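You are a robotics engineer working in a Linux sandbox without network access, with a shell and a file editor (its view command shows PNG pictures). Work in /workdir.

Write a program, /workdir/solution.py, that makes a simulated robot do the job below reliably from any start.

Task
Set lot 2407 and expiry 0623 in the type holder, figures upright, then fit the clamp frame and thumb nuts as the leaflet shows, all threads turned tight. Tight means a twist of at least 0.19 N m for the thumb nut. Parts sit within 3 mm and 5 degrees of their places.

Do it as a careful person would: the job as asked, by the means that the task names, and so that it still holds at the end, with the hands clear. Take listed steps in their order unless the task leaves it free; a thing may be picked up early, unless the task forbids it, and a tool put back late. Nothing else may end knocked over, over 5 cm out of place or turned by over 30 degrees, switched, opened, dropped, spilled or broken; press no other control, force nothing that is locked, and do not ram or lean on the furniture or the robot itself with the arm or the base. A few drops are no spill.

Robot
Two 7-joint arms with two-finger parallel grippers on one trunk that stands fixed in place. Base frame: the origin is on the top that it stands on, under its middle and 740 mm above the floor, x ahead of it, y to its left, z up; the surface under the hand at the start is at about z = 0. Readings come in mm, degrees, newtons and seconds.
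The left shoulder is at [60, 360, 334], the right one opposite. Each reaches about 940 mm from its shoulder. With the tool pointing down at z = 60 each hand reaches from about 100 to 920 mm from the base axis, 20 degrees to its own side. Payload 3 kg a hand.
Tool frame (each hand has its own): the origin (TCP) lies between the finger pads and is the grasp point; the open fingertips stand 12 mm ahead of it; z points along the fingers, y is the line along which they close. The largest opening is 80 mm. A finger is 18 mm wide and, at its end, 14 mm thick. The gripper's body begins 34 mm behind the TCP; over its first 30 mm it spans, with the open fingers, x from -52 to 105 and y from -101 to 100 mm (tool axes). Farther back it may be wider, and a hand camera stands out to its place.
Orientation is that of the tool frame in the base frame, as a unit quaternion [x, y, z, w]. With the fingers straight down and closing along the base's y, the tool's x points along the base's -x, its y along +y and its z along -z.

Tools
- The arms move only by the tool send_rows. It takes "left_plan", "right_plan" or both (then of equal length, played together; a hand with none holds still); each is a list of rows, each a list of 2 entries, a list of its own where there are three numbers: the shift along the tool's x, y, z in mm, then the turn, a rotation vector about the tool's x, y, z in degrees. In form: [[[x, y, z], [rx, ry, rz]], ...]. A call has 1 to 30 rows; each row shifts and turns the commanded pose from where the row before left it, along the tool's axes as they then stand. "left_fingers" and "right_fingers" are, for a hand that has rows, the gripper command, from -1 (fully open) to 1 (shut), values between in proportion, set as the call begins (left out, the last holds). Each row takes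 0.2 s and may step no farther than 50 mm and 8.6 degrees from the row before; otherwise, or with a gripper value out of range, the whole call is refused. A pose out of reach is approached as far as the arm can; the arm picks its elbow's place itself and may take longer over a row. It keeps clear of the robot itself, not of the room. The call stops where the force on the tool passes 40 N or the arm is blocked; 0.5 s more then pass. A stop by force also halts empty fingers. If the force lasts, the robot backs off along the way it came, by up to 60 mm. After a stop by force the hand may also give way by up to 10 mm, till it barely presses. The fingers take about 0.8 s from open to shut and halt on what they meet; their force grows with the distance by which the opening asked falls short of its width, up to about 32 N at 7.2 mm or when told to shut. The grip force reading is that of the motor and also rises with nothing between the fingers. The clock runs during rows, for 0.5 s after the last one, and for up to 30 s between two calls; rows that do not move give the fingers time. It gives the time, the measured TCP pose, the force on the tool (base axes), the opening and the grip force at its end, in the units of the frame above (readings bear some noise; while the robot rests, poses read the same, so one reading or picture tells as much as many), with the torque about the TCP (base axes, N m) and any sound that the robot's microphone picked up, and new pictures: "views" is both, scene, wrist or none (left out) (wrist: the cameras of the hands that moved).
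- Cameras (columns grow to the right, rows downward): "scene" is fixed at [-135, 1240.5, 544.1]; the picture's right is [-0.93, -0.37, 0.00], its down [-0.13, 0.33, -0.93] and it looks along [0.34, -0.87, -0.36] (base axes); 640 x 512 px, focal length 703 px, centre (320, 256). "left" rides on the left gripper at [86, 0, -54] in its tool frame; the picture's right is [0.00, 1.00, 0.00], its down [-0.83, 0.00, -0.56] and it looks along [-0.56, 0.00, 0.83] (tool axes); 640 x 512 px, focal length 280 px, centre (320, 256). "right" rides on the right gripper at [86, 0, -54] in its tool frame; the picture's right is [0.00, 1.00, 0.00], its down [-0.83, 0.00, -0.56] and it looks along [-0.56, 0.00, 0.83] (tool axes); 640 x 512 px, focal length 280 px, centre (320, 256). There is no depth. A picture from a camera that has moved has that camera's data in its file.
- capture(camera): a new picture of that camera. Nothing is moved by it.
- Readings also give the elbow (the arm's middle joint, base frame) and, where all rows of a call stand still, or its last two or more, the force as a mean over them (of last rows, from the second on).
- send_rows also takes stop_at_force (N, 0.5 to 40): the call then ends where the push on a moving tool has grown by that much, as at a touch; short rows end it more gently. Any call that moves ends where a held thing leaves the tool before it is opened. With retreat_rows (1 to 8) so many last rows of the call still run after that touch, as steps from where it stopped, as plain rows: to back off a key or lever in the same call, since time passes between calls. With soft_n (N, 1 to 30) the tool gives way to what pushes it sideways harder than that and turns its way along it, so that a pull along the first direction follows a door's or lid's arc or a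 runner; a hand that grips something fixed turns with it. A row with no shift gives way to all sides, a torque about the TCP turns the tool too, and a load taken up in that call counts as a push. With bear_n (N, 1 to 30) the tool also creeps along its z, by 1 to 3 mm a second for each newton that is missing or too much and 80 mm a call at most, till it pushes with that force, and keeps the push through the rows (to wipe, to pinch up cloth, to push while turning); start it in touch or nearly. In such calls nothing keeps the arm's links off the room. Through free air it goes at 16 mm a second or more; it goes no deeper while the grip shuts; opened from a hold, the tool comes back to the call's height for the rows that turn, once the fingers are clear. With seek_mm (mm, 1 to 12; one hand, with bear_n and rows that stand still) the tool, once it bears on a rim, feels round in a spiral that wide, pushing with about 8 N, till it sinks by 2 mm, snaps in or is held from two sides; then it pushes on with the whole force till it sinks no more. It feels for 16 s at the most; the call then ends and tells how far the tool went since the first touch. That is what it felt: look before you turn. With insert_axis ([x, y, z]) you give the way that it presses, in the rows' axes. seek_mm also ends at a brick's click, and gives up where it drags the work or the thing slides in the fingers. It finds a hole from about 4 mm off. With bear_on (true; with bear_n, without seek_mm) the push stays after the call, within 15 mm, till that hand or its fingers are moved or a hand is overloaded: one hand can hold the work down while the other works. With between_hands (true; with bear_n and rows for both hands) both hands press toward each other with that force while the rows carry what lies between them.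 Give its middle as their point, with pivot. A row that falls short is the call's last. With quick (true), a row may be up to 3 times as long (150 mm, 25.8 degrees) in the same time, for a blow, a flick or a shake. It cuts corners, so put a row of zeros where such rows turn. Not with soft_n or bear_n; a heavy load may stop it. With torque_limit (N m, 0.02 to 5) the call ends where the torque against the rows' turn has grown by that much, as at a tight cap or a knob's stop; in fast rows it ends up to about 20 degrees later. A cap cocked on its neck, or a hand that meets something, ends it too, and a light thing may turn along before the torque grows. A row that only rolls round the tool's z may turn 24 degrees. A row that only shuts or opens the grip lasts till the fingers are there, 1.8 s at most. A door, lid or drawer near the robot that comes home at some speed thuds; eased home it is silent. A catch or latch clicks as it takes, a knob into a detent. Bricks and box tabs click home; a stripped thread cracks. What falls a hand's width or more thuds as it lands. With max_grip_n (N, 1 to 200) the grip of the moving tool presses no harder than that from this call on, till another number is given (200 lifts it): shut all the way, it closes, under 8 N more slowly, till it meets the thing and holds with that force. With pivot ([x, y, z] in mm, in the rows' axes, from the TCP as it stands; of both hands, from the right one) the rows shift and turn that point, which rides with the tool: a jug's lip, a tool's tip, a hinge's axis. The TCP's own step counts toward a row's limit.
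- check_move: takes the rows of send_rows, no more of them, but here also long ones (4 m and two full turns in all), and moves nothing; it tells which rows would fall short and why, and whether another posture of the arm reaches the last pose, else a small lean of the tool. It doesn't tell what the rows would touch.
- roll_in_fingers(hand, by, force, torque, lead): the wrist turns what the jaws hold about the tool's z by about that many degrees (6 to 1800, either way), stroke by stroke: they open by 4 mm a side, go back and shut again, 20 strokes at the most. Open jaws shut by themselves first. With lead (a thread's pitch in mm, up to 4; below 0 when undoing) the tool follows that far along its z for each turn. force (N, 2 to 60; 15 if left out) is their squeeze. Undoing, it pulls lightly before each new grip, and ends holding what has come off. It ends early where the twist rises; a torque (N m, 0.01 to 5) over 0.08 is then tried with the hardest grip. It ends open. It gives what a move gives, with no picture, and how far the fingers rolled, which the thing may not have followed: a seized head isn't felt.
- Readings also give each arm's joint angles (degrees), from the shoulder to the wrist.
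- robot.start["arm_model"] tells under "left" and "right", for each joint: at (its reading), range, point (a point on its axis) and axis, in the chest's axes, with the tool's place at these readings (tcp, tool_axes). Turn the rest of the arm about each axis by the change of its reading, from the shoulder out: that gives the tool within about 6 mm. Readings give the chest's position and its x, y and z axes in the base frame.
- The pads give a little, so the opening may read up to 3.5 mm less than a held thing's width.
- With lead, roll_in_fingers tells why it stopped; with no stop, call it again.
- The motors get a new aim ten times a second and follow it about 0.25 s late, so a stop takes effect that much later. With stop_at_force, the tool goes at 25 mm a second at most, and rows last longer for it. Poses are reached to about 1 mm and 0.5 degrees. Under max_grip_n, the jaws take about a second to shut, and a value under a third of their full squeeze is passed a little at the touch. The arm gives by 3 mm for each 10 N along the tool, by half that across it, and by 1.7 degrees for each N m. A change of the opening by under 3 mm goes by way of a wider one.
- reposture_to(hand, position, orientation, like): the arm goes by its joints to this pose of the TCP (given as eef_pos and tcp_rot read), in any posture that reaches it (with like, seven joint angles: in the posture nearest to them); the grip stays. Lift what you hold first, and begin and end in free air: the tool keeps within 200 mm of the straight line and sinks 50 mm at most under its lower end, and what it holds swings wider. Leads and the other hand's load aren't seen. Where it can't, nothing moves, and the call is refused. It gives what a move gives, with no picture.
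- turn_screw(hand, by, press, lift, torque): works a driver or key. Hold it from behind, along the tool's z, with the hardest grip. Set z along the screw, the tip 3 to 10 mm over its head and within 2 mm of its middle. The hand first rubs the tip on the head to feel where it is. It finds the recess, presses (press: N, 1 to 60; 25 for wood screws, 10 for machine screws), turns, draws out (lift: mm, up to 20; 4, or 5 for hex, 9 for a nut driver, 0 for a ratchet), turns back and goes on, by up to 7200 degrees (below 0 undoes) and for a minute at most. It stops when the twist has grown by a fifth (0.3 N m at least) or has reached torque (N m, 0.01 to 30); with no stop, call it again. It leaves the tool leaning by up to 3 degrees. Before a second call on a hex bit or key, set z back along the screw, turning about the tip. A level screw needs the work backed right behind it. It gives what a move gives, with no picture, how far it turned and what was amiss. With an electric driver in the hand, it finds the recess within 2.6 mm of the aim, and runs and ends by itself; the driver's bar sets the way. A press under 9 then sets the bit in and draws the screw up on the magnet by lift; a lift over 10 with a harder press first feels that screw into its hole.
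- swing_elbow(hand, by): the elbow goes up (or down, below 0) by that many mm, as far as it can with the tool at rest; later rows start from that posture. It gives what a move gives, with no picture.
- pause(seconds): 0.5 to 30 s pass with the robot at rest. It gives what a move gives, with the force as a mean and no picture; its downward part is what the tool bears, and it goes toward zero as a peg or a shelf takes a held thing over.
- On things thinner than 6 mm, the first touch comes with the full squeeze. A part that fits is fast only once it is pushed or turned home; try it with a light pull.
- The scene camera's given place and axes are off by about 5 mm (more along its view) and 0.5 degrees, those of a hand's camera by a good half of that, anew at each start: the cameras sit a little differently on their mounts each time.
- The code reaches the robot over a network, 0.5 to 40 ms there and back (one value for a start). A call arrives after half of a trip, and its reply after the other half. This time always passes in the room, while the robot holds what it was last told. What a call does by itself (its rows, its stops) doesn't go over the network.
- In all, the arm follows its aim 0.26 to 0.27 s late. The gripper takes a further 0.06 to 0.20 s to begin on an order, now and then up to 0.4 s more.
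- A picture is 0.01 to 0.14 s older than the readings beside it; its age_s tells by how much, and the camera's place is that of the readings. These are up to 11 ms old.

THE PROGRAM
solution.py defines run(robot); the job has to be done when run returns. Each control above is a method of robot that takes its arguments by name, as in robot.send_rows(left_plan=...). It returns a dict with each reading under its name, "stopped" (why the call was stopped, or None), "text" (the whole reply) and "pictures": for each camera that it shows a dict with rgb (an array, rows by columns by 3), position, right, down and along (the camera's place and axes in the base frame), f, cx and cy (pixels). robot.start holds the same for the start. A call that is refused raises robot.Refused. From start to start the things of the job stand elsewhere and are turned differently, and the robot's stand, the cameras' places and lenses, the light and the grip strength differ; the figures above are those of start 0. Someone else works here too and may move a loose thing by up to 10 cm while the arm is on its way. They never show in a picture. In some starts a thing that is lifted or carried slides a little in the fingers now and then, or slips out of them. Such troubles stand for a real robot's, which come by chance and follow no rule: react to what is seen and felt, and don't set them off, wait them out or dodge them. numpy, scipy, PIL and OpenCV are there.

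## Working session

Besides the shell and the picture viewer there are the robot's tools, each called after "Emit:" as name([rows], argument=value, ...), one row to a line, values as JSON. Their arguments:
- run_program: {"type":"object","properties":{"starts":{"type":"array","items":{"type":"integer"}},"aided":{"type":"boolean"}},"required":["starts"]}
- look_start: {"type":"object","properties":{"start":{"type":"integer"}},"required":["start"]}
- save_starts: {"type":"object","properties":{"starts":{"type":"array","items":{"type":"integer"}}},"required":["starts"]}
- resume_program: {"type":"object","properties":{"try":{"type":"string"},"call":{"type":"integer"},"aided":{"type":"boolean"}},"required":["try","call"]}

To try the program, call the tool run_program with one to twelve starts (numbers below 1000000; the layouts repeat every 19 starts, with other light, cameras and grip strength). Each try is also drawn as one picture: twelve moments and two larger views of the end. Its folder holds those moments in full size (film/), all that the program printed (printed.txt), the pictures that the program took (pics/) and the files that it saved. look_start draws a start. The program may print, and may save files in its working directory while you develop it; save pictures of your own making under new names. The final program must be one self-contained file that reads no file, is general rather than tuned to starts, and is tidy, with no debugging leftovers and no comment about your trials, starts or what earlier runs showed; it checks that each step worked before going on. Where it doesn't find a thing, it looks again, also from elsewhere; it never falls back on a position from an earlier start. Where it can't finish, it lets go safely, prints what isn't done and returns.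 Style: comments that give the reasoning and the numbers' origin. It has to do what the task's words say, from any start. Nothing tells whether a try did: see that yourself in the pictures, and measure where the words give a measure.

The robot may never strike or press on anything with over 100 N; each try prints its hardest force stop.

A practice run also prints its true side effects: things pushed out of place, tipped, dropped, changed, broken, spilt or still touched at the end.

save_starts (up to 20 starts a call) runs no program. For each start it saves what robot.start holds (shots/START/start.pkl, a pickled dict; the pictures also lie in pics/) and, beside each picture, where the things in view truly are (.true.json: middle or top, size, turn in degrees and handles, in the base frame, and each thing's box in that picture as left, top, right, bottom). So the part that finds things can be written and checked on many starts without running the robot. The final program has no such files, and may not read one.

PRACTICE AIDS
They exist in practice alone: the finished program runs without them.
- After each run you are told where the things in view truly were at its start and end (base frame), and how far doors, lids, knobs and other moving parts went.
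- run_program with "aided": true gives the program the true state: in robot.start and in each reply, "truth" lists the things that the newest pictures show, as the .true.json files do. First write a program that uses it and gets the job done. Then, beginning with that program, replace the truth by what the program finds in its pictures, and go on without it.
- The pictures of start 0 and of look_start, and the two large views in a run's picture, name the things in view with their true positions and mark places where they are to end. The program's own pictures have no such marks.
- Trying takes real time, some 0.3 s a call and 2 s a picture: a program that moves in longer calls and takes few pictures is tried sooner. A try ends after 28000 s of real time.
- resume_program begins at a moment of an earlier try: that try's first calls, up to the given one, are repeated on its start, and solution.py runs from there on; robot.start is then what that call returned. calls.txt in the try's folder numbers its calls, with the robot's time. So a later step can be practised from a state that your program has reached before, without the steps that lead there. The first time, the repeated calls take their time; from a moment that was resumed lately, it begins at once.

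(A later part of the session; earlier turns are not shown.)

```bash
cd /workdir && cat src/60_rig.py src/70_grips.py
```

```text
# ---------------------------------------------------------------------------
# Moving the arms. One arm works at a time while the other is parked.
# ---------------------------------------------------------------------------

STILL = [[0, 0, 0], [0, 0, 0]]
TRAVEL_GAP = 18.0  # kept between a travelling hand or its load and the things on the table
TALL_GAP = 45.0  # from the leaflet and the wall, which the hand passes at speed


class Trouble(Exception):
    """A step did not work; the caller looks again and tries anew."""


class Rig:
    def __init__(self, robot, room):
        self.robot, self.reading = robot, robot.start
        self.room = room  # returns the boxes of everything on the table
        self.mounts = {hand: NOMINAL_MOUNT for hand in HANDS}
        # Rows add to the commanded pose, and the measured one scatters round that by 0.5 mm.
        # Correcting from the measured pose would double the scatter, so the commands are tallied.
        self.aims = {hand: self.pose(hand) for hand in HANDS}
        self.active = None
        self.load = None  # boxes of what the active hand holds, in its tool frame
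        self.shunned = []  # (hand, tool pose, gap to the robot's body) where the robot would not go
        self.random = np.random.default_rng(0)

    # Readings

    def pose(self, hand):
        return Pose(self.reading[f'{hand}_eef_pos'], Rotation.from_quat(self.reading[f'{hand}_tcp_rot']).as_matrix())

    def joints(self, hand):
        return np.array(self.reading[f'{hand}_joint angles'], float)

    def opening(self, hand):
        return float(self.reading[f'{hand}_finger_gap'])

    def call(self, control, arm, **arguments):
        """Runs a control that moves one arm; returns why it was stopped, or None."""
        try:
            self.reading = getattr(self.robot, control)(**arguments)
        except self.robot.Refused as refusal:
            raise Trouble(f'{control} was refused: {refusal}') from None
        self.aims[arm] = self.pose(arm)
        return self.reading['stopped']

    def expect(self, hand, aim):
        if aim.is_near(self.pose(hand), 3, 2):
            self.aims[hand] = aim

    # Straight moves

    def send(self, hand, rows, opening=None, **options):
        if opening is not None:
            options[f'{hand}_fingers'] = float(np.clip(1 - 2 * opening / OPEN, -1, 1))
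        aim = self.aims[hand]
        for shift, spin in rows:
            aim = aim @ Pose(shift, turn(spin))
        stopped = self.call('send_rows', hand, **{f'{hand}_plan': rows}, **options)
        if 'bear_n' in options:
            aim = Pose((*aim.p[:2], self.pose(hand).p[2]), aim.R)
        if not stopped and 'seek_mm' not in options:
            self.expect(hand, aim)
        return stopped

    @staticmethod
    def rows(start, goal, step, turn_step=6.0):
        """Equal rows that take the tool straight from start to goal."""
        shift, spin = goal.p - start.p, rotvec(start.R.T @ goal.R)
        n = max(1, int(np.ceil(max(norm(shift) / step, norm(spin) / turn_step))))
        return [[(shift @ start.R @ turn(spin * i / n) / n).tolist(), (spin / n).tolist()] for i in range(n)]

    def rows_through(self, start, goals):
        """One row to each of these poses in turn."""
        return [self.rows(a, b, np.inf, np.inf)[0] for a, b in zip([start] + goals, goals)]

    def line(self, hand, goal, step=20.0):
        """Moves straight to goal by `step` a row. After a push the tally can be off, so a miss is made good once."""
        for _ in range(2):
            rows = self.rows(self.aims[hand], goal, step)
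            for i in range(0, len(rows), 30):
                stopped = self.send(hand, rows[i:i + 30])
                if stopped:
                    raise Trouble(stopped)
            if norm(self.pose(hand).p - goal.p) < 3:
                return
            log('line missed', self.pose(hand).p - goal.p, self.reading['text'][-200:].replace('\n', ' '))
        raise self.shun(hand, goal)

    def feel(self, hand, goal, last, force):
        """Goes straight to goal, the last millimetres slowly and only till the push grows by `force`.

        A stop takes effect 0.25 s late: at 1.25 mm a row that is 1.5 mm, or 5 N more.
        Returns whether it met something.
        """
        way = self.aims[hand].p - goal.p
        if norm(way) > last + 2:
            self.line(hand, goal.shifted(last * unit(way)), 8)
        rows = self.rows(self.aims[hand], goal, 1.25)
        return any(self.send(hand, rows[i:i + 30], stop_at_force=force) for i in range(0, len(rows), 30))

    def can_follow(self, hand, goals):
        """Asks the robot whether it can follow straight lines through these poses."""
        rows = self.rows_through(self.pose(hand), goals)
        return 'fall short' not in self.robot.check_move(**{f'{hand}_plan': rows})['text']

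    def check_way(self, hand, goals):
        if not self.can_follow(hand, goals):
            raise self.shun(hand, goals[-1])

    def shun(self, hand, pose):
        """Keeps later plans away from a pose, and from equally tight ones near it. Returns the trouble to raise."""
        q = postures(hand, pose)
        gap = self_gap(hand, q[abs(q - self.joints(hand)).max(1).argsort()[:1]], PARKED).min(initial=np.inf)
        self.shunned.append((hand, pose, gap if gap < SELF_GAP_SURE + 5 else 0))
        log('SHUN', hand, pose.p, round(pose.yaw), pose.R[:, 2], self.joints(hand).round(), round(gap))
        return Trouble(f'the {hand} arm does not get there')

    def set_fingers(self, hand, opening, **options):
        # Still rows give the fingers their 0.8 s for the full stroke and up to 0.4 s to begin.
        rows = 3 + int(abs(opening - self.opening(hand)) / 20)
        return self.send(hand, [STILL] * rows, opening, **options)

    def photograph(self, hand):
        """A picture with the arm at rest, so that it belongs to the pose read beside it."""
        self.send(hand, [STILL] * 2, views='wrist')
        return View(self.reading['pictures'][hand], hand, self.pose(hand), self.opening(hand), self.mounts)

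    # Choosing postures

    def outline(self, opening):
        """The gripper with whatever it holds."""
        return Boxes.join([hand_boxes(opening)] + ([self.load] if self.load else []))

    def posture_for(self, hand, poses, near=None):
        """(cost, joints) of the best posture at the first pose that leads on through the others."""
        needed = SELF_GAP
        for (arm, bad, gap), pose in product(self.shunned, poses):
            if arm == hand and pose.is_near(bad, 3.5, 8):
                return None
            if norm(pose.p - bad.p) < 15:
                needed = max(needed, gap + 1.5)
        if min(map(foot_gap, poses)) < needed:
            return None
        room, onward, q = self.room(), None, None
        for pose in reversed(poses):
            later, q = q, postures(hand, pose)
            if not len(q):
                return None
            q = q[np.argsort(strain(q))[:90]]
            gap = self_gap(hand, q, PARKED)
            cost = strain(q) + (np.maximum(SELF_GAP_EASY - gap, 0) / 17) ** 2 + 1.5 * np.maximum(SELF_GAP_SURE - gap, 0)
            if onward is not None:
                change = abs(q[:, None] - later).max(-1)
                cost = cost + np.where(change < 35, onward + (change / 25) ** 2, np.inf).min(1)
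            keep = (gap > needed) & (link_gap(hand, q, room) > 8) & np.isfinite(cost)
            if not keep.any():
                return None
            q, onward = q[keep], cost[keep]
        cost = onward / len(poses)
        if near is not None:
            cost = cost + abs(q - near) @ vec(1, 1, 1, 1, 1, 1, 0.4) / 500
        return cost.min(), q[cost.argmin()]

    def effort(self, hand, poses):
        """Like posture_for, but counting the way there from where the arms are now."""
        found = self.posture_for(hand, poses, self.joints(hand) if hand == self.active else PARKED)
        return found and (found[0] + 0.4 * (hand != self.active), found[1])

    # Travelling by the joints

    def sweep_is_clear(self, hand, room, q0, q1, to_anywhere=False):
        """Whether the joints can go straight from q0 to q1. A tight spot is put up with if it is where
        the sweep begins, or where it has to end."""
        rough = forward(hand, np.linspace(q0, q1, 7))[2]
        q = np.linspace(q0, q1, 3 + int(norm(np.diff(rough, axis=0), axis=-1).max(1).sum() / 20))  # every 20 mm
        p, R, _ = forward(hand, q)
        along = unit(p[-1] - p[0])
        nearest = p[0] + np.clip((p - p[0]) @ along, 0, norm(p[-1] - p[0]))[:, None] * along
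        # reposture_to takes a way of its own once the tool strays 200 mm or sinks 50 mm.
        if norm(p - nearest, axis=1).max() > 160 or p[:, 2].min() < min(p[0, 2], p[-1, 2]) - 35:
            return False
        outline, tall = self.outline(self.opening(hand)), room.above(150)
        for gaps, wanted in ((outline.gap(p, R, room), TRAVEL_GAP), (link_gap(hand, q, room), TRAVEL_GAP),
                             (outline.gap(p, R, tall, TALL_GAP), TALL_GAP), (link_gap(hand, q, tall), TALL_GAP),
                             (self_gap(hand, q, self.joints(other_hand(hand))), 40.0)):
            if gaps.min() < min(wanted, gaps[0] - 1, np.inf if to_anywhere else gaps[-1] - 1):
                return False
        return True

    def open_air(self, hand, q0, q1, spread):
        """A random posture, roughly between two others, with the hand well over the table."""
        share, pull = self.random.random((2, 60, 1))
        q = q0 + share * (q1 - q0)
        q[:, :6] += pull * (RAISED[:6] - q[:, :6])
        q = np.clip(q + self.random.normal(0, spread, q.shape), JOINT_LOW + 10, JOINT_HIGH - 10)
        p = forward(hand, q)[0]
        return q[(abs(p - (330, 0, 380)) < (200, 600, 260)).all(1).argmax()]

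    def route(self, hand, start, goal):
        """Postures that lead from start to goal. Trees of clear sweeps grow from both ends till they meet."""
        clear = partial(self.sweep_is_clear, hand, self.room())
        trees = [[start]], [[goal]]  # a tree is a list of ways from its root
        way = [start, goal] if clear(start, goal) else None
        for attempt in range(600):
            if way:
                break
            mine, theirs = trees[attempt % 2], trees[1 - attempt % 2]
            target = self.open_air(hand, start, goal, min(3 + attempt / 4, 45))
            stem = min(mine, key=lambda known: norm(known[-1] - target))
            steps = (stem[-1] + share * (target - stem[-1]) for share in (1, 0.4, 0.12))
            q = next((q for q in steps if clear(stem[-1], q, to_anywhere=True)), None)
            if q is not None:
                mine.append(stem + [q])
                for other in sorted(theirs, key=lambda known: norm(known[-1] - q))[:3]:
                    if not way and clear(q, other[-1]):
                        way = (mine[-1] + other[::-1])[::(1, -1)[attempt % 2]]
        if not way:
            raise self.shun(hand, Pose(*forward(hand, goal)[:2]))
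        stops = [0]
        while stops[-1] < len(way) - 1:  # leave out what isn't needed
            stops.append(next(i for i in range(len(way) - 1, 0, -1) if i == stops[-1] + 1 or clear(way[stops[-1]], way[i])))
        return [way[i] for i in stops[1:]]

    def travel(self, hand, goal, parking=False):
        """Takes an arm to a posture, after parking the other arm."""
        if self.active not in (None, hand):
            self.travel(self.active, PARKED, parking=True)
        self.active = hand
        for q in self.route(hand, self.joints(hand), goal):
            self.hop(hand, q)
        if parking:
            self.active = None

    def hop(self, hand, q, splits=3):
        """One sweep of the joints. A refused sweep is halved, till a straight line is much the same."""
        p, R, _ = forward(hand, q)
        try:
            stopped = self.call('reposture_to', hand, hand=hand, position=p.tolist(),
                                orientation=Rotation.from_matrix(R).as_quat().tolist(), like=q.tolist())
            self.expect(hand, Pose(p, R))
        except Trouble:
            if not Pose(p, R).is_near(self.pose(hand), 90, 45):
                if not splits:
                    raise self.shun(hand, Pose(p, R)) from None
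                self.hop(hand, (self.joints(hand) + q) / 2, splits - 1)
                return self.hop(hand, q, splits - 1)
            self.check_way(hand, [Pose(p, R)])
            return self.line(hand, Pose(p, R), 30)
        if stopped:
            raise Trouble(stopped)

    def withdraw(self):
        """From the start poses, which may be just over the leaflet: up and back, then park."""
        for hand in HANDS:
            start = self.pose(hand)
            self.line(hand, Pose((start.p[0] - 40, start.p[1], max(start.p[2], 340) + 60), start.R), 40)
        for hand in HANDS:
            self.travel(hand, PARKED, parking=True)

    def rise(self, hand, height):
        """Up, till all of the gripper and its load is at that height; aslant where an arm's foot is in the way."""
        start = self.aims[hand]
        lift = height - self.outline(self.opening(hand)).at(start).corners()[:, 2].min()
        if lift > 1:
            away = unit((start.p - SHOULDER * (1, -np.sign(start.p[1]), 1)) * (1, 1, 0))
            goals = [start.shifted(lift * (Z + slant * away)) for slant in (0, 0.3, 0.7)]
            self.line(hand, next((goal for goal in goals if self.can_follow(hand, [goal])), goals[0]), 12)

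    # Looking

    def look(self, target, distance, wish, hands=HANDS, opening=OPEN):
        """Photographs a point from the reachable camera pose that best suits wish(yaw, lean, sight).

        wish gives a cost, or None to rule the pose out. Returns None where there is no such pose.
        """
        room, options = self.room(), []
        for yaw, lean in product(range(-180, 180, 15), (-20, -10, 0, 10, 20, 34, 45)):
            camera = Pose((0, 0, 0), down(yaw, lean)) @ NOMINAL_MOUNT
            sight = camera.R[:, 2]
            cost = wish(yaw, lean, sight)
            if cost is not None:
                options.append((cost, Pose(target - distance * sight - camera.p, down(yaw, lean))))
        options.sort(key=lambda option: option[0])
        gaps = hand_boxes(opening).gap(np.array([o.p for _, o in options]), np.array([o.R for _, o in options]), room)
        found = []
        for (cost, pose), gap in zip(options, gaps):
            if len(found) >= 8 or found and cost > min(f[0] for f in found):
                break
            if gap > TRAVEL_GAP:
                efforts = [(self.effort(hand, [pose]), hand) for hand in hands]
                found += [(cost + e[0], hand, e[1]) for e, hand in efforts if e]
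        for _, hand, q in sorted(found, key=lambda f: f[0])[:4]:
            try:
                self.travel(hand, q)
                if abs(self.opening(hand) - opening) > 3:
                    self.set_fingers(hand, opening)
                return self.photograph(hand)
            except Trouble:
                continue
        return None


def facing(yaw_wanted, lean_wanted):
    """A wish for Rig.look: this way of holding the hand, or the nearest that can be had."""
    return lambda yaw, lean, sight: abs(wrap(yaw - yaw_wanted)) / 25 + abs(lean - lean_wanted) / 12


# ---------------------------------------------------------------------------
# Ways to hold a part.
# ---------------------------------------------------------------------------

# Pairs of opposite faces: a pose midway between them with y across, their half sizes along that
# pose's x and z, their distance, and how far down its z the fingers may go. The first pair is
# the one by which the part is fitted. Across a type's head they must stay off its shoulders.
FACES = {
    'type': [(flat_pose(0, 0, 19, 90), vec(7, 7), 16.0, -5.5), (flat_pose(0, 0, 15, 0), vec(8, 11), 14.0, -np.inf),
             (Pose((0, 0, 14), rot(0, 90)), vec(8, 7), 28.0, -np.inf)],
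    'nut': [(flat_pose(0, 0, 12.5, yaw), vec(0.5, 5.5), 26.0, -np.inf) for yaw in range(0, 180, 15)],
    'frame': [(flat_pose(0, 0, 4, 90), vec(7, 4), 36.0, -np.inf)],
}
PAD_MIDDLE, PAD_HALF = vec(0, 0, 3), 8.0  # the pads are 18 mm square; their outermost millimetre is not relied on
FINGER_EDGES = np.array([(s * FINGER_HALF_WIDTH, 0, z) for s in (-1, 1) for z in np.linspace(FINGERTIP, -16, 15)]
                        + [(s * FINGER_HALF_WIDTH, 0, FINGERTIP) for s in np.linspace(-1, 1, 11)])
# The hand may lean while it fits a part, to keep off the leaflet or an arm's foot.
FITTING_LEANS = {'type': (0, -15, 15, -30, 30), 'nut': (0, -15, 15), 'frame': (0, -15, 15)}
FLOOR_GAP = 1.5  # between the gripper and what a part rests on


class Grip:
    def __init__(self, tool, centre, width, cost, give):
        self.tool = tool  # the tool's pose in the part's frame
        self.centre = centre  # the point between the gripped faces, likewise
        self.width, self.cost = width, cost
        self.give = give  # how much less the opening may read; the pads give by up to 3.5 mm


def grips(kind, poses, purpose):
    """Grips that suit a part resting in each of these poses, for 'fitting', 'moving' or 'dragging' it."""
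    return grips_by_gravity(kind, tuple(tuple(pose.R[2].round(3)) for pose in poses), purpose)


@lru_cache(maxsize=None)
def grips_by_gravity(kind, ups, purpose):
    """All that counts of a pose is which way is up in the part's own frame."""
    ups, found = np.array(ups), []
    floors = (SHAPES[kind].corners() @ ups.T).min(0)
    offsets = np.array([(x, 0, z) for x in np.arange(-14, 14.1, 1) for z in np.arange(-14, 14.1, 0.5)])
    # To drag a part, a hold off the middle of its faces or across its corners will do.
    biases = [0 * X] + [size * rot(1, a)[0] for size in (0.1, 0.3) for a in range(0, 360, 60)] * (purpose == 'dragging')
    turns = range(-45, 46, 15) if (kind, purpose) == ('type', 'dragging') else (0,)
    for face, half, width, lowest in FACES[kind][:1] if (kind, purpose) == ('type', 'fitting') else FACES[kind]:
        up, corners = ups @ face.R, hand_boxes(width + 16).corners()
        spots = np.array(list(product(np.linspace(-1, 1, 7), (0,), np.linspace(-1, 1, 7)))) * (half[0], 0, half[1])
        for yaw, lean in product((0, 180), FITTING_LEANS[kind] if purpose == 'fitting' else range(-180, 180, 5)):
            R = down(yaw, lean)
            slant = np.degrees(np.arccos(np.clip(-up @ R[:, 2], -1, 1))).max()
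            if slant > 63 or abs(up[:, 1]).max() > 0.14:
                continue  # the hand comes from above, and the fingers close level
            tcp = offsets - R @ PAD_MIDDLE
            edges = tcp[:, None] + FINGER_EDGES @ R.T
            covered = (abs(spots @ R - (offsets @ R)[:, None]) < PAD_HALF).all(-1).mean(1)
            good = ((covered > 0.25) & ((edges[..., 2] >= lowest) | (abs(edges[..., 0]) > half[0] + 3)).all(1)
                    & (face(tcp) @ ups.T + (corners @ R.T @ up.T).min(0) >= floors + FLOOR_GAP).all(1))
            merit = np.where(good, np.minimum(covered / 0.7, 1) - 0.03 * norm(offsets, axis=1), -np.inf)
            for i, askew in product({(merit + offsets @ bias).argmax() for bias in biases if good.any()}, turns):
                cost = 2 * (1 - merit[i]) + slant / (12 if purpose == 'fitting' else 40) + abs(askew) / 15
                tool = Pose(face.p, turn(askew * ups[0]) @ face.R) @ Pose(tcp[i], R)
                found.append(Grip(tool, face.p, width + 0.2 * abs(askew), cost, 4.5 + 0.25 * abs(askew)))
    return sorted(found, key=lambda grip: grip.cost)


class Rest:
    """A way to put a part down: it is let go tipped by `tilt` about an axis, and rocks from there into `pose`."""

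    def __init__(self, kind, pose, axis=0, tilt=0):
        self.pose, self.cost = pose, abs(tilt) / 15
        tipped, corners = Pose((0, 0, 0), rot(axis, tilt)) @ pose, SHAPES[kind].corners()
        edge = corners[tipped(corners)[:, 2].argmin()]
        self.let_go = tipped.shifted(pose(edge) * (1, 1, 0) - tipped(edge))


def rests(kind, R, tilts):
    pose = resting(SHAPES[kind], R, MIDDLES[kind])
    return [Rest(kind, pose)] + [Rest(kind, pose, axis, s * tilt) for axis, tilt in tilts for s in (-1, 1)]


# Near the table the hand can only swing through about 85 degrees, so parts are let go a little
# short of upright. A type would topple beyond 28 degrees about x or 40 about y, a nut beyond 31.
UPRIGHT = {'type': rests('type', np.eye(3), ((0, 10), (0, 19), (1, 20), (1, 30))),
           'nut': rests('nut', np.eye(3), ((0, 10), (0, 20))),
           'frame': rests('frame', np.eye(3), ())}
# The halfway house for a part that is upside down.
ON_ITS_SIDE = {'type': rests('type', rot(0, 90), ((0, 25),)) + rests('type', rot(0, -90), ((0, 25),)),
               'nut': rests('nut', rot(0, 90), ((0, 16),)),
               'frame': []}
```

```bash
cd /workdir && cat src/80_job.py
```

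```text
# ---------------------------------------------------------------------------
# Looking round, and taking parts up and putting them down.
# ---------------------------------------------------------------------------

STAND_OFF = 55.0  # from here the camera sees a part whole, ahead of the fingertips
CARRY_HEIGHT = STUD_TOP + TRAVEL_GAP + 6  # of a carried part's underside

# Places to photograph, as (x, y, lean of the hand); the right hand takes their mirror images.
OVERVIEW = ((480, 380, 15), (480, 110, 15), (225, 70, 34), (260, 330, 34))
OUTSKIRTS = ((540, 500, 20), (330, 540, 34), (150, 540, 34), (110, 140, 25), (380, 130, 34))


def backed(pose, by):
    return pose @ Pose((0, 0, -by))


def rolled(pose, degrees):
    return pose @ Pose((0, 0, 0), rot(2, degrees))


def screwed(tool, pivot, angles):
    """The poses of a tool that follows a nut clockwise down its thread, about the vertical through `pivot`."""
    return [flat_pose(*pivot[:2], -PITCH * a / 360, -a) @ tool.shifted(-pivot * (1, 1, 0)) for a in angles]


def way_in(tool, goal, stroke):
    return screwed(tool, goal.p, range(0, stroke + 1, 24))


class Berth:
    """Where a part is to be fitted: in one of the goal poses, with room to turn it there by `stroke`."""

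    def __init__(self, rig, kind, goals, stroke=0):
        self.rig, self.goals, self.stroke = rig, goals, stroke
        self.known = {}
        efforts = ((grip, self.effort(hand, grip)) for hand in HANDS for grip in grips(kind, goals[:1], 'fitting'))
        self.least_cost = min((grip.cost + effort[0] for grip, effort in efforts if effort), default=np.inf)

    def effort(self, hand, grip):
        """(cost, goal) of the best goal that a hand can reach with this grip, or None."""
        found = []
        for goal in self.goals:
            tool = goal @ grip.tool
            key = hand, tuple((12 * tool.R).round().flat)
                self.known[key] = self.rig.posture_for(hand, [tool.shifted(45 * Z)] + way_in(tool, goal, self.stroke))
            if self.known[key]:
                found.append((self.known[key][0], goal))
        return min(found, key=lambda f: f[0], default=None)


class Worker:
    def __init__(self, robot):
        self.scene = Scene()
        self.rig = Rig(robot, self.scene.room)
        self.held = None  # the part in the fingers
        self.grip = None  # how it was taken
        self.inside = None  # its pose in the tool frame
        self.scene_of_work = None  # where to look first after a trouble
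        self.searches = 0
        self.missed = []  # tool poses at which the fingers did not get hold of a part

    @property
    def hand(self):
        return self.rig.active

    # Finding things

    def look(self, target, distance, wish, hands=HANDS):
        view = self.rig.look(target, distance, wish, hands)
        return [view] if view else []

    def photograph(self):
        return self.scene.prepare(self.rig.photograph(self.hand))

    def overview(self):
        """Pictures of the whole table, each time from other places. At 285 mm a pixel is a millimetre."""
        places, shift = (OVERVIEW, OUTSKIRTS)[self.searches % 2], (0, 45, -45)[self.searches // 2 % 3]
        self.searches += 1
        views = []
        for hand in sorted(HANDS, key=lambda hand: hand != self.hand):
            for x, y, lean in places:
                views += self.look(vec(x, SIDE[hand] * y + shift, 0), 285, facing(shift, lean), (hand,))
        return views

    def search(self):
        self.scene.update([self.scene.prepare(view) for view in self.overview()])

    def review(self, place):
        """Looks at a place from two sides, from far enough to take in 150 mm round it."""
        views = self.look(place, 230, lambda yaw, lean, sight: abs(lean - 25) / 12)
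        for first in views[:1]:
            views += self.look(place, 200, lambda yaw, lean, sight: abs(angle_between(sight, first.camera.R[:, 2]) - 35) / 8 + abs(lean - 10) / 20)
        self.scene.update([self.scene.prepare(view) for view in views])

    # Planning

    @staticmethod
    def room_for(tool, grip, room, openings):
        """(opening, cost) of the widest of these openings with which the hand can come in to a pose."""
        way = [backed(tool, d) for d in (0, 10, 25, 40, STAND_OFF)]
        for cost, extra in enumerate(openings):
            gaps = hand_boxes(grip.width + extra).gap(np.array([w.p for w in way]), np.array([w.R for w in way]), room)
            if gaps.min() > FLOOR_GAP - 0.6:
                return grip.width + extra, 0.7 * cost
        return None

    def pick_options(self, part, candidates, pose=None, hands=HANDS, enough=6):
        """(cost, hand, grip, opening, joints at the stand-off) for the grips that can be taken, best first."""
        pose, room, options = pose or part.pose, self.scene.room(part), []
        if part.kind == 'type':  # the fingers have to get past its wider foot too
            room = Boxes.join([room, TYPE.at(pose)])
        for grip in candidates:
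            if len(options) >= enough and grip.cost > min(o[0] for o in options) - 1:
                break
            tool = pose @ grip.tool
            fits = foot_gap(tool) > SELF_GAP and self.room_for(tool, grip, room, (16, 10, 6))
            misses = sum(tool.is_near(missed, 8, 10) for missed in self.missed)
            for hand in hands if fits and misses < 3 else ():
                effort = self.rig.effort(hand, [backed(tool, STAND_OFF), tool])
                if effort:
                    options.append((grip.cost + fits[1] + effort[0] + 2 * misses, hand, grip, fits[0], effort[1]))
        return sorted(options, key=lambda option: option[0])

    def plan_fitting(self, part, berth, pose=None):
        """The best way to pick a part up, where it is or from a given pose, and fit it with the same grip.

        Its cost leaves out what any way into that berth would cost.
        """
        pose, plans = pose or part.pose, []
        candidates = grips(part.kind, [pose, berth.goals[0]], 'fitting') if pose.R[2, 2] > UPRIGHT_COSINE else []
        for hand in HANDS:
            usable = [grip for grip in candidates if berth.effort(hand, grip)]
            for cost, _, grip, opening, q in self.pick_options(part, usable, pose, (hand,), 4):
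                effort, goal = berth.effort(hand, grip)
                plans.append((cost + effort - berth.least_cost, hand, grip, opening, q, goal))
        return min(plans, key=lambda plan: plan[0], default=None)

    def plan_moving(self, part, berth):
        """The best way to pick a part up and put it down upright on a free spot, ready for its berth if it has one.

        Failing that, it is laid where it can be stood up from: on its side, or just as it lies now.
        """
        as_it_lies = Rest(part.kind, resting(SHAPES[part.kind], part.pose.R, MIDDLES[part.kind]))
        spots = self.scene.free_spots(part, berth.goals[0].p if berth else part.middle)
        for choice in (UPRIGHT[part.kind], [] if part.upright else ON_ITS_SIDE[part.kind] + [as_it_lies]):
            best = None
            for rest in choice:
                if choice is UPRIGHT[part.kind]:
                    sequel = berth and partial(self.plan_fitting, part, berth)
                else:
                    sequel = partial(self.plan_righting, part, self.righting_grips(part.kind, rest.pose))
                options = self.pick_options(part, grips(part.kind, [part.pose, rest.let_go], 'moving'))
                for cost, hand, grip, opening, q in options[:6]:
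                    budget = best[0] - rest.cost - cost if best else np.inf
                    place = self.plan_putting(part, hand, grip, rest, spots, sequel, budget)
                    if place:
                        best = (rest.cost + cost + place[0], hand, grip, opening, q, place[1], rest)
            if best:
                return best
        return None

    def plan_righting(self, part, candidates, pose):
        return next(iter(self.pick_options(part, candidates, pose, enough=1)), None)

    @staticmethod
    def righting_grips(kind, pose):
        found = [grip for rest in UPRIGHT[kind] for grip in grips(kind, [pose, rest.let_go], 'moving')]
        return sorted(found, key=lambda grip: grip.cost)[:4]

    def plan_putting(self, part, hand, grip, rest, spots, sequel, budget):
        """(cost, pose) of the best spot and heading at which a hand can put a part down, if that is within budget.

        sequel(pose) plans the step after. It has to exist, and counts as far as it is awkward.
        """
        room, best = self.scene.room(part), None
        standing = room.above(1)
        for spot_cost, spot in spots:
            places = []
            for place in (flat_pose(*spot, yaw) for yaw in range(0, 360, 30) if spot_cost < budget - 0.5):
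                goal = place @ rest.let_go
                tool = goal @ grip.tool
                found = (SHAPES[part.kind].gap(goal.p[None], goal.R[None], standing)[0] > 10
                         and self.room_for(tool, grip, room, (16,))
                         and self.rig.posture_for(hand, [backed(tool, STAND_OFF), tool]))
                if found:
                    places.append((spot_cost + found[0], place))
            for cost, place in sorted(places, key=lambda p: p[0]):
                after = cost < budget and (sequel(place @ rest.pose) if sequel else (0,))
                if after and cost + max(after[0] - 2.5, 0) < budget:
                    budget = cost + max(after[0] - 2.5, 0)
                    best = budget, place
        return best

    def plan_dragging(self, part):
        """The best way to take some hold of a part and slide it into the open."""
        standing, plans = self.scene.room(part).above(part.boxes().corners()[:, 2].min() + 1), []
        for cost, hand, grip, opening, q in self.pick_options(part, grips(part.kind, [part.pose], 'dragging'))[:8]:
            tool = part.pose @ grip.tool
            for angle, length in product(range(0, 360, 20), (40, 70)):
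                way = np.linspace(0, length, 8)[:, None] * rot(2, angle)[:, 0]
                gaps = [boxes.gap(pose.p + way, np.tile(pose.R, (len(way), 1, 1)), standing)
                        for boxes, pose in ((SHAPES[part.kind], part.pose), (hand_boxes(opening), tool))]
                if all(g.min() >= min(g[0] - 0.3, 4) for g in gaps):
                    end = tool.shifted(way[-1])
                    found = self.rig.posture_for(hand, [backed(tool, STAND_OFF), tool, end, backed(end, STAND_OFF)])
                    crowding = self.scene.crowding(part, (part.middle + way[-1])[None])[0]
                    if found and crowding < self.scene.crowding(part, part.middle[None])[0] - 0.3:
                        plans.append((cost + found[0] + 2 * crowding, hand, grip, opening, found[1], way[-1]))
        return min(plans, key=lambda plan: plan[0], default=None)

    # Handling

    def take(self, part, hand, grip, opening, q):
        rig, scene = self.rig, self.scene
        self.scene_of_work = part.middle
        rig.travel(hand, q)
        rig.set_fingers(hand, opening)
        view, figure, planned = self.photograph(), part.figure, part.pose
        if not scene.confirm(part, [view]):
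            scene.parts.remove(part)
            raise Trouble(f'the {part.kind} is not where it was')
        if part.kind == 'type' and scene.read(part, [view]):
            reversed_ = part.pose.R[:, 0] @ planned.R[:, 0] < 0
            if figure is not None and (part.figure != figure or reversed_ and figure != '0'):
                raise Trouble('the figure reads differently from close by')
            if reversed_:
                part.pose, part.figure = part.pose @ HALF_TURN, figure
        tool = part.pose @ grip.tool
        rig.check_way(hand, [tool])
        if rig.feel(hand, tool, 18, 6) and norm(rig.pose(hand).p - tool.p) > 3:
            scene.parts.remove(part)
            self.missed.append(tool)
            raise Trouble('the fingers met something on their way in')
        rig.send(hand, [STILL] * 6, 0)
        log('gripped', rig.opening(hand), rig.reading[f'{hand}_grasp_force'], tool.inverse()(rig.pose(hand).p))
        scene.parts.remove(part)
        self.grip = grip
        if not self.grip_is_true():
            self.missed.append(tool)
            rig.set_fingers(hand, opening)
            raise Trouble(f'the fingers did not close on the {part.kind} as they should')
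        # The pads square the part up and centre it between them; along them it stays where it was.
        inside = grip.tool.inverse()
        error = (rig.pose(hand).inverse() @ part.pose)(grip.centre) - inside(grip.centre)
        self.hold(part, inside.shifted(error * (1, 0, 1)))

    def pick(self, part, *how):
        self.take(part, *how)
        self.rig.rise(self.hand, CARRY_HEIGHT)
        self.check_grip()

    def hold(self, part, inside):
        self.held, self.inside = part, inside
        self.rig.load = SHAPES[part.kind].at(inside)

    def grip_is_true(self):
        return -self.grip.give < self.rig.opening(self.hand) - self.grip.width < 1.5

    def check_grip(self):
        if not self.grip_is_true():
            raise Trouble(f'the {self.held.kind} has slipped')

    def carry(self, goal, aside=0, stroke=0):
        """Takes the held part to over a goal pose, in a posture that lets the hand go down and turn there."""
        rig, tool = self.rig, goal @ self.inside.inverse()
        lowest = rig.outline(rig.opening(self.hand)).at(tool).corners()[:, 2].min()
        way = [tool.shifted(aside + (CARRY_HEIGHT - lowest) * Z)] + way_in(tool, goal, stroke)
        found = rig.posture_for(self.hand, way, rig.joints(self.hand))
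        if not found:
            raise Trouble('the place is out of reach')
        rig.travel(self.hand, found[1])
        rig.check_way(self.hand, way[1:])

    def inspect(self):
        """Looks how far the held part has slid or swivelled between the pads. False if it can't be made out."""
        view = self.photograph()
        fits = [self.scene.refine(self.held.kind, [view], view.tool @ self.inside,
                                  leeway((3, 0.3, 3), (0.1, swivel, 0.1), view.tool.R), reaches=reaches + (3, 2, 1, 0.7))
                for swivel, reaches in ((0.1, ()), (0.1, (8, 5)), (4, (8, 5)))]
        # A bolder fit has to be plainly better.
        quality, pose = max(fits, key=lambda fit: fit[0] - 0.04 * fits.index(fit))
        seen = view.tool.inverse() @ pose
        log('in hand', vec(*[f[0] for f in fits]), seen(self.grip.centre) - self.inside(self.grip.centre), rotvec(seen.R @ self.inside.R.T), self.rig.opening(self.hand))
        if quality > GOOD_FIT[self.held.kind]:
            self.hold(self.held, seen)
        return quality > GOOD_FIT[self.held.kind]

    def is_down(self, goal, slack):
        """Whether the held part is at its goal pose, or no more than `slack` above it."""
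        offset = goal.inverse()((self.rig.pose(self.hand) @ self.inside).p)
        log('   offset', offset)
        return offset[2] < slack and norm(offset[:2]) < 6

    def release(self, pose):
        """Lets the held part go, taking it to be at this pose, and backs off."""
        rig, part = self.rig, self.held
        rig.set_fingers(self.hand, max(self.grip.width, rig.opening(self.hand)) + 10)
        self.held = rig.load = None
        part.pose = pose
        self.scene.parts.append(part)
        self.scene_of_work = part.middle
        rig.line(self.hand, backed(rig.aims[self.hand], STAND_OFF), 10)

    def put_down(self, goal, comes_to_rest):
        rig, part = self.rig, self.held
        self.carry(goal)
        unsure = 0 if self.inspect() else 15
        tool = goal @ self.inside.inverse()
        rig.line(self.hand, tool.shifted(35 * Z), 12)
        rig.feel(self.hand, tool.shifted(-4 * Z), 12 + unsure, 3)
        self.release(comes_to_rest)
        view = self.photograph()
        if not self.scene.confirm(part, [view]):
            raise Trouble(f'the {part.kind} is not as it was put down')
        if part.kind == 'type':
            self.scene.read(part, [view])

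    def move(self, part, berth, budget=np.inf):
        plan = self.plan_moving(part, berth)
        log('move plan', part.kind, part.figure, part.middle, part.pose.R[:, 2], plan and (round(plan[0], 1), plan[1], plan[2].width, plan[5].p, [round(angle_between((p @ plan[2].tool).R[:, 2], -Z)) for p in (part.pose, plan[5] @ plan[6].let_go)], round(angle_between(plan[6].let_go.R[:, 2], Z))))
        if not plan or plan[0] > budget:
            return False
        self.pick(part, *plan[1:5])
        place, rest = plan[5:]
        part.outings += 1
        self.put_down(place @ rest.let_go, place @ rest.pose)
        return True

    def drag(self, part):
        plan = self.plan_dragging(part)
        log('drag plan', part.kind, part.figure, part.middle, plan and (round(plan[0], 1), plan[1], plan[2].width, plan[5], round(angle_between((part.pose @ plan[2].tool).R[:, 2], -Z))))
        if plan:
            self.take(part, *plan[1:5])
            start = self.rig.aims[self.hand]
            try:
                self.rig.line(self.hand, start.shifted(plan[5] + Z), 5)
            finally:
                self.release(part.pose.shifted((self.rig.pose(self.hand).p - start.p) * (1, 1, 0)))
            self.rig.rise(self.hand, CARRY_HEIGHT)
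            self.review(part.middle)
        return bool(plan)

    def bring_out(self, parts, berth):
        """Gets one of these parts upright and into the open, or a step nearer to that."""
        def distance(other):
            return min(norm(other.middle - part.middle) for part in parts)

        neighbours = [other for other in self.scene.loose() if other not in parts and other.kind != 'frame' and distance(other) < 120]
        for group, bound_for in ((parts, berth), (sorted(neighbours, key=distance), None)):
            if any(self.move(part, bound_for) for part in group) or any(self.drag(part) for part in group):
                return
        self.rig.shunned.clear()
        self.missed.clear()
        self.scene_of_work = parts[0].middle
        raise Trouble(f'there is no way to take hold of the {parts[0].kind}')

    def get_clear(self):
        """Leaves the working hand empty and up in the air."""
        rig, part = self.rig, self.held
        if self.hand is None:
            return
        if part and rig.opening(self.hand) < 4:
            self.held = rig.load = None
            self.scene_of_work = rig.pose(self.hand).p * (1, 1, 0)
        rig.rise(self.hand, CARRY_HEIGHT)
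        if self.held:
            rest = Rest(part.kind, resting(SHAPES[part.kind], part.pose.R, MIDDLES[part.kind]))
            spots = self.scene.free_spots(part, rig.pose(self.hand).p)
            place = self.plan_putting(part, self.hand, self.grip, rest, spots, None, np.inf)
            goal = place[1] @ rest.pose if place else part.pose
            self.put_down(goal, goal)

    def recover(self):
        """After a trouble: gets clear and looks what has become of things. Further troubles may come of it."""
        for _ in range(3):
            try:
                self.get_clear()
                if self.scene_of_work is not None:
                    self.review(self.scene_of_work)
                return
            except Trouble as trouble:
                log('TROUBLE in recovery:', trouble)
                continue
```

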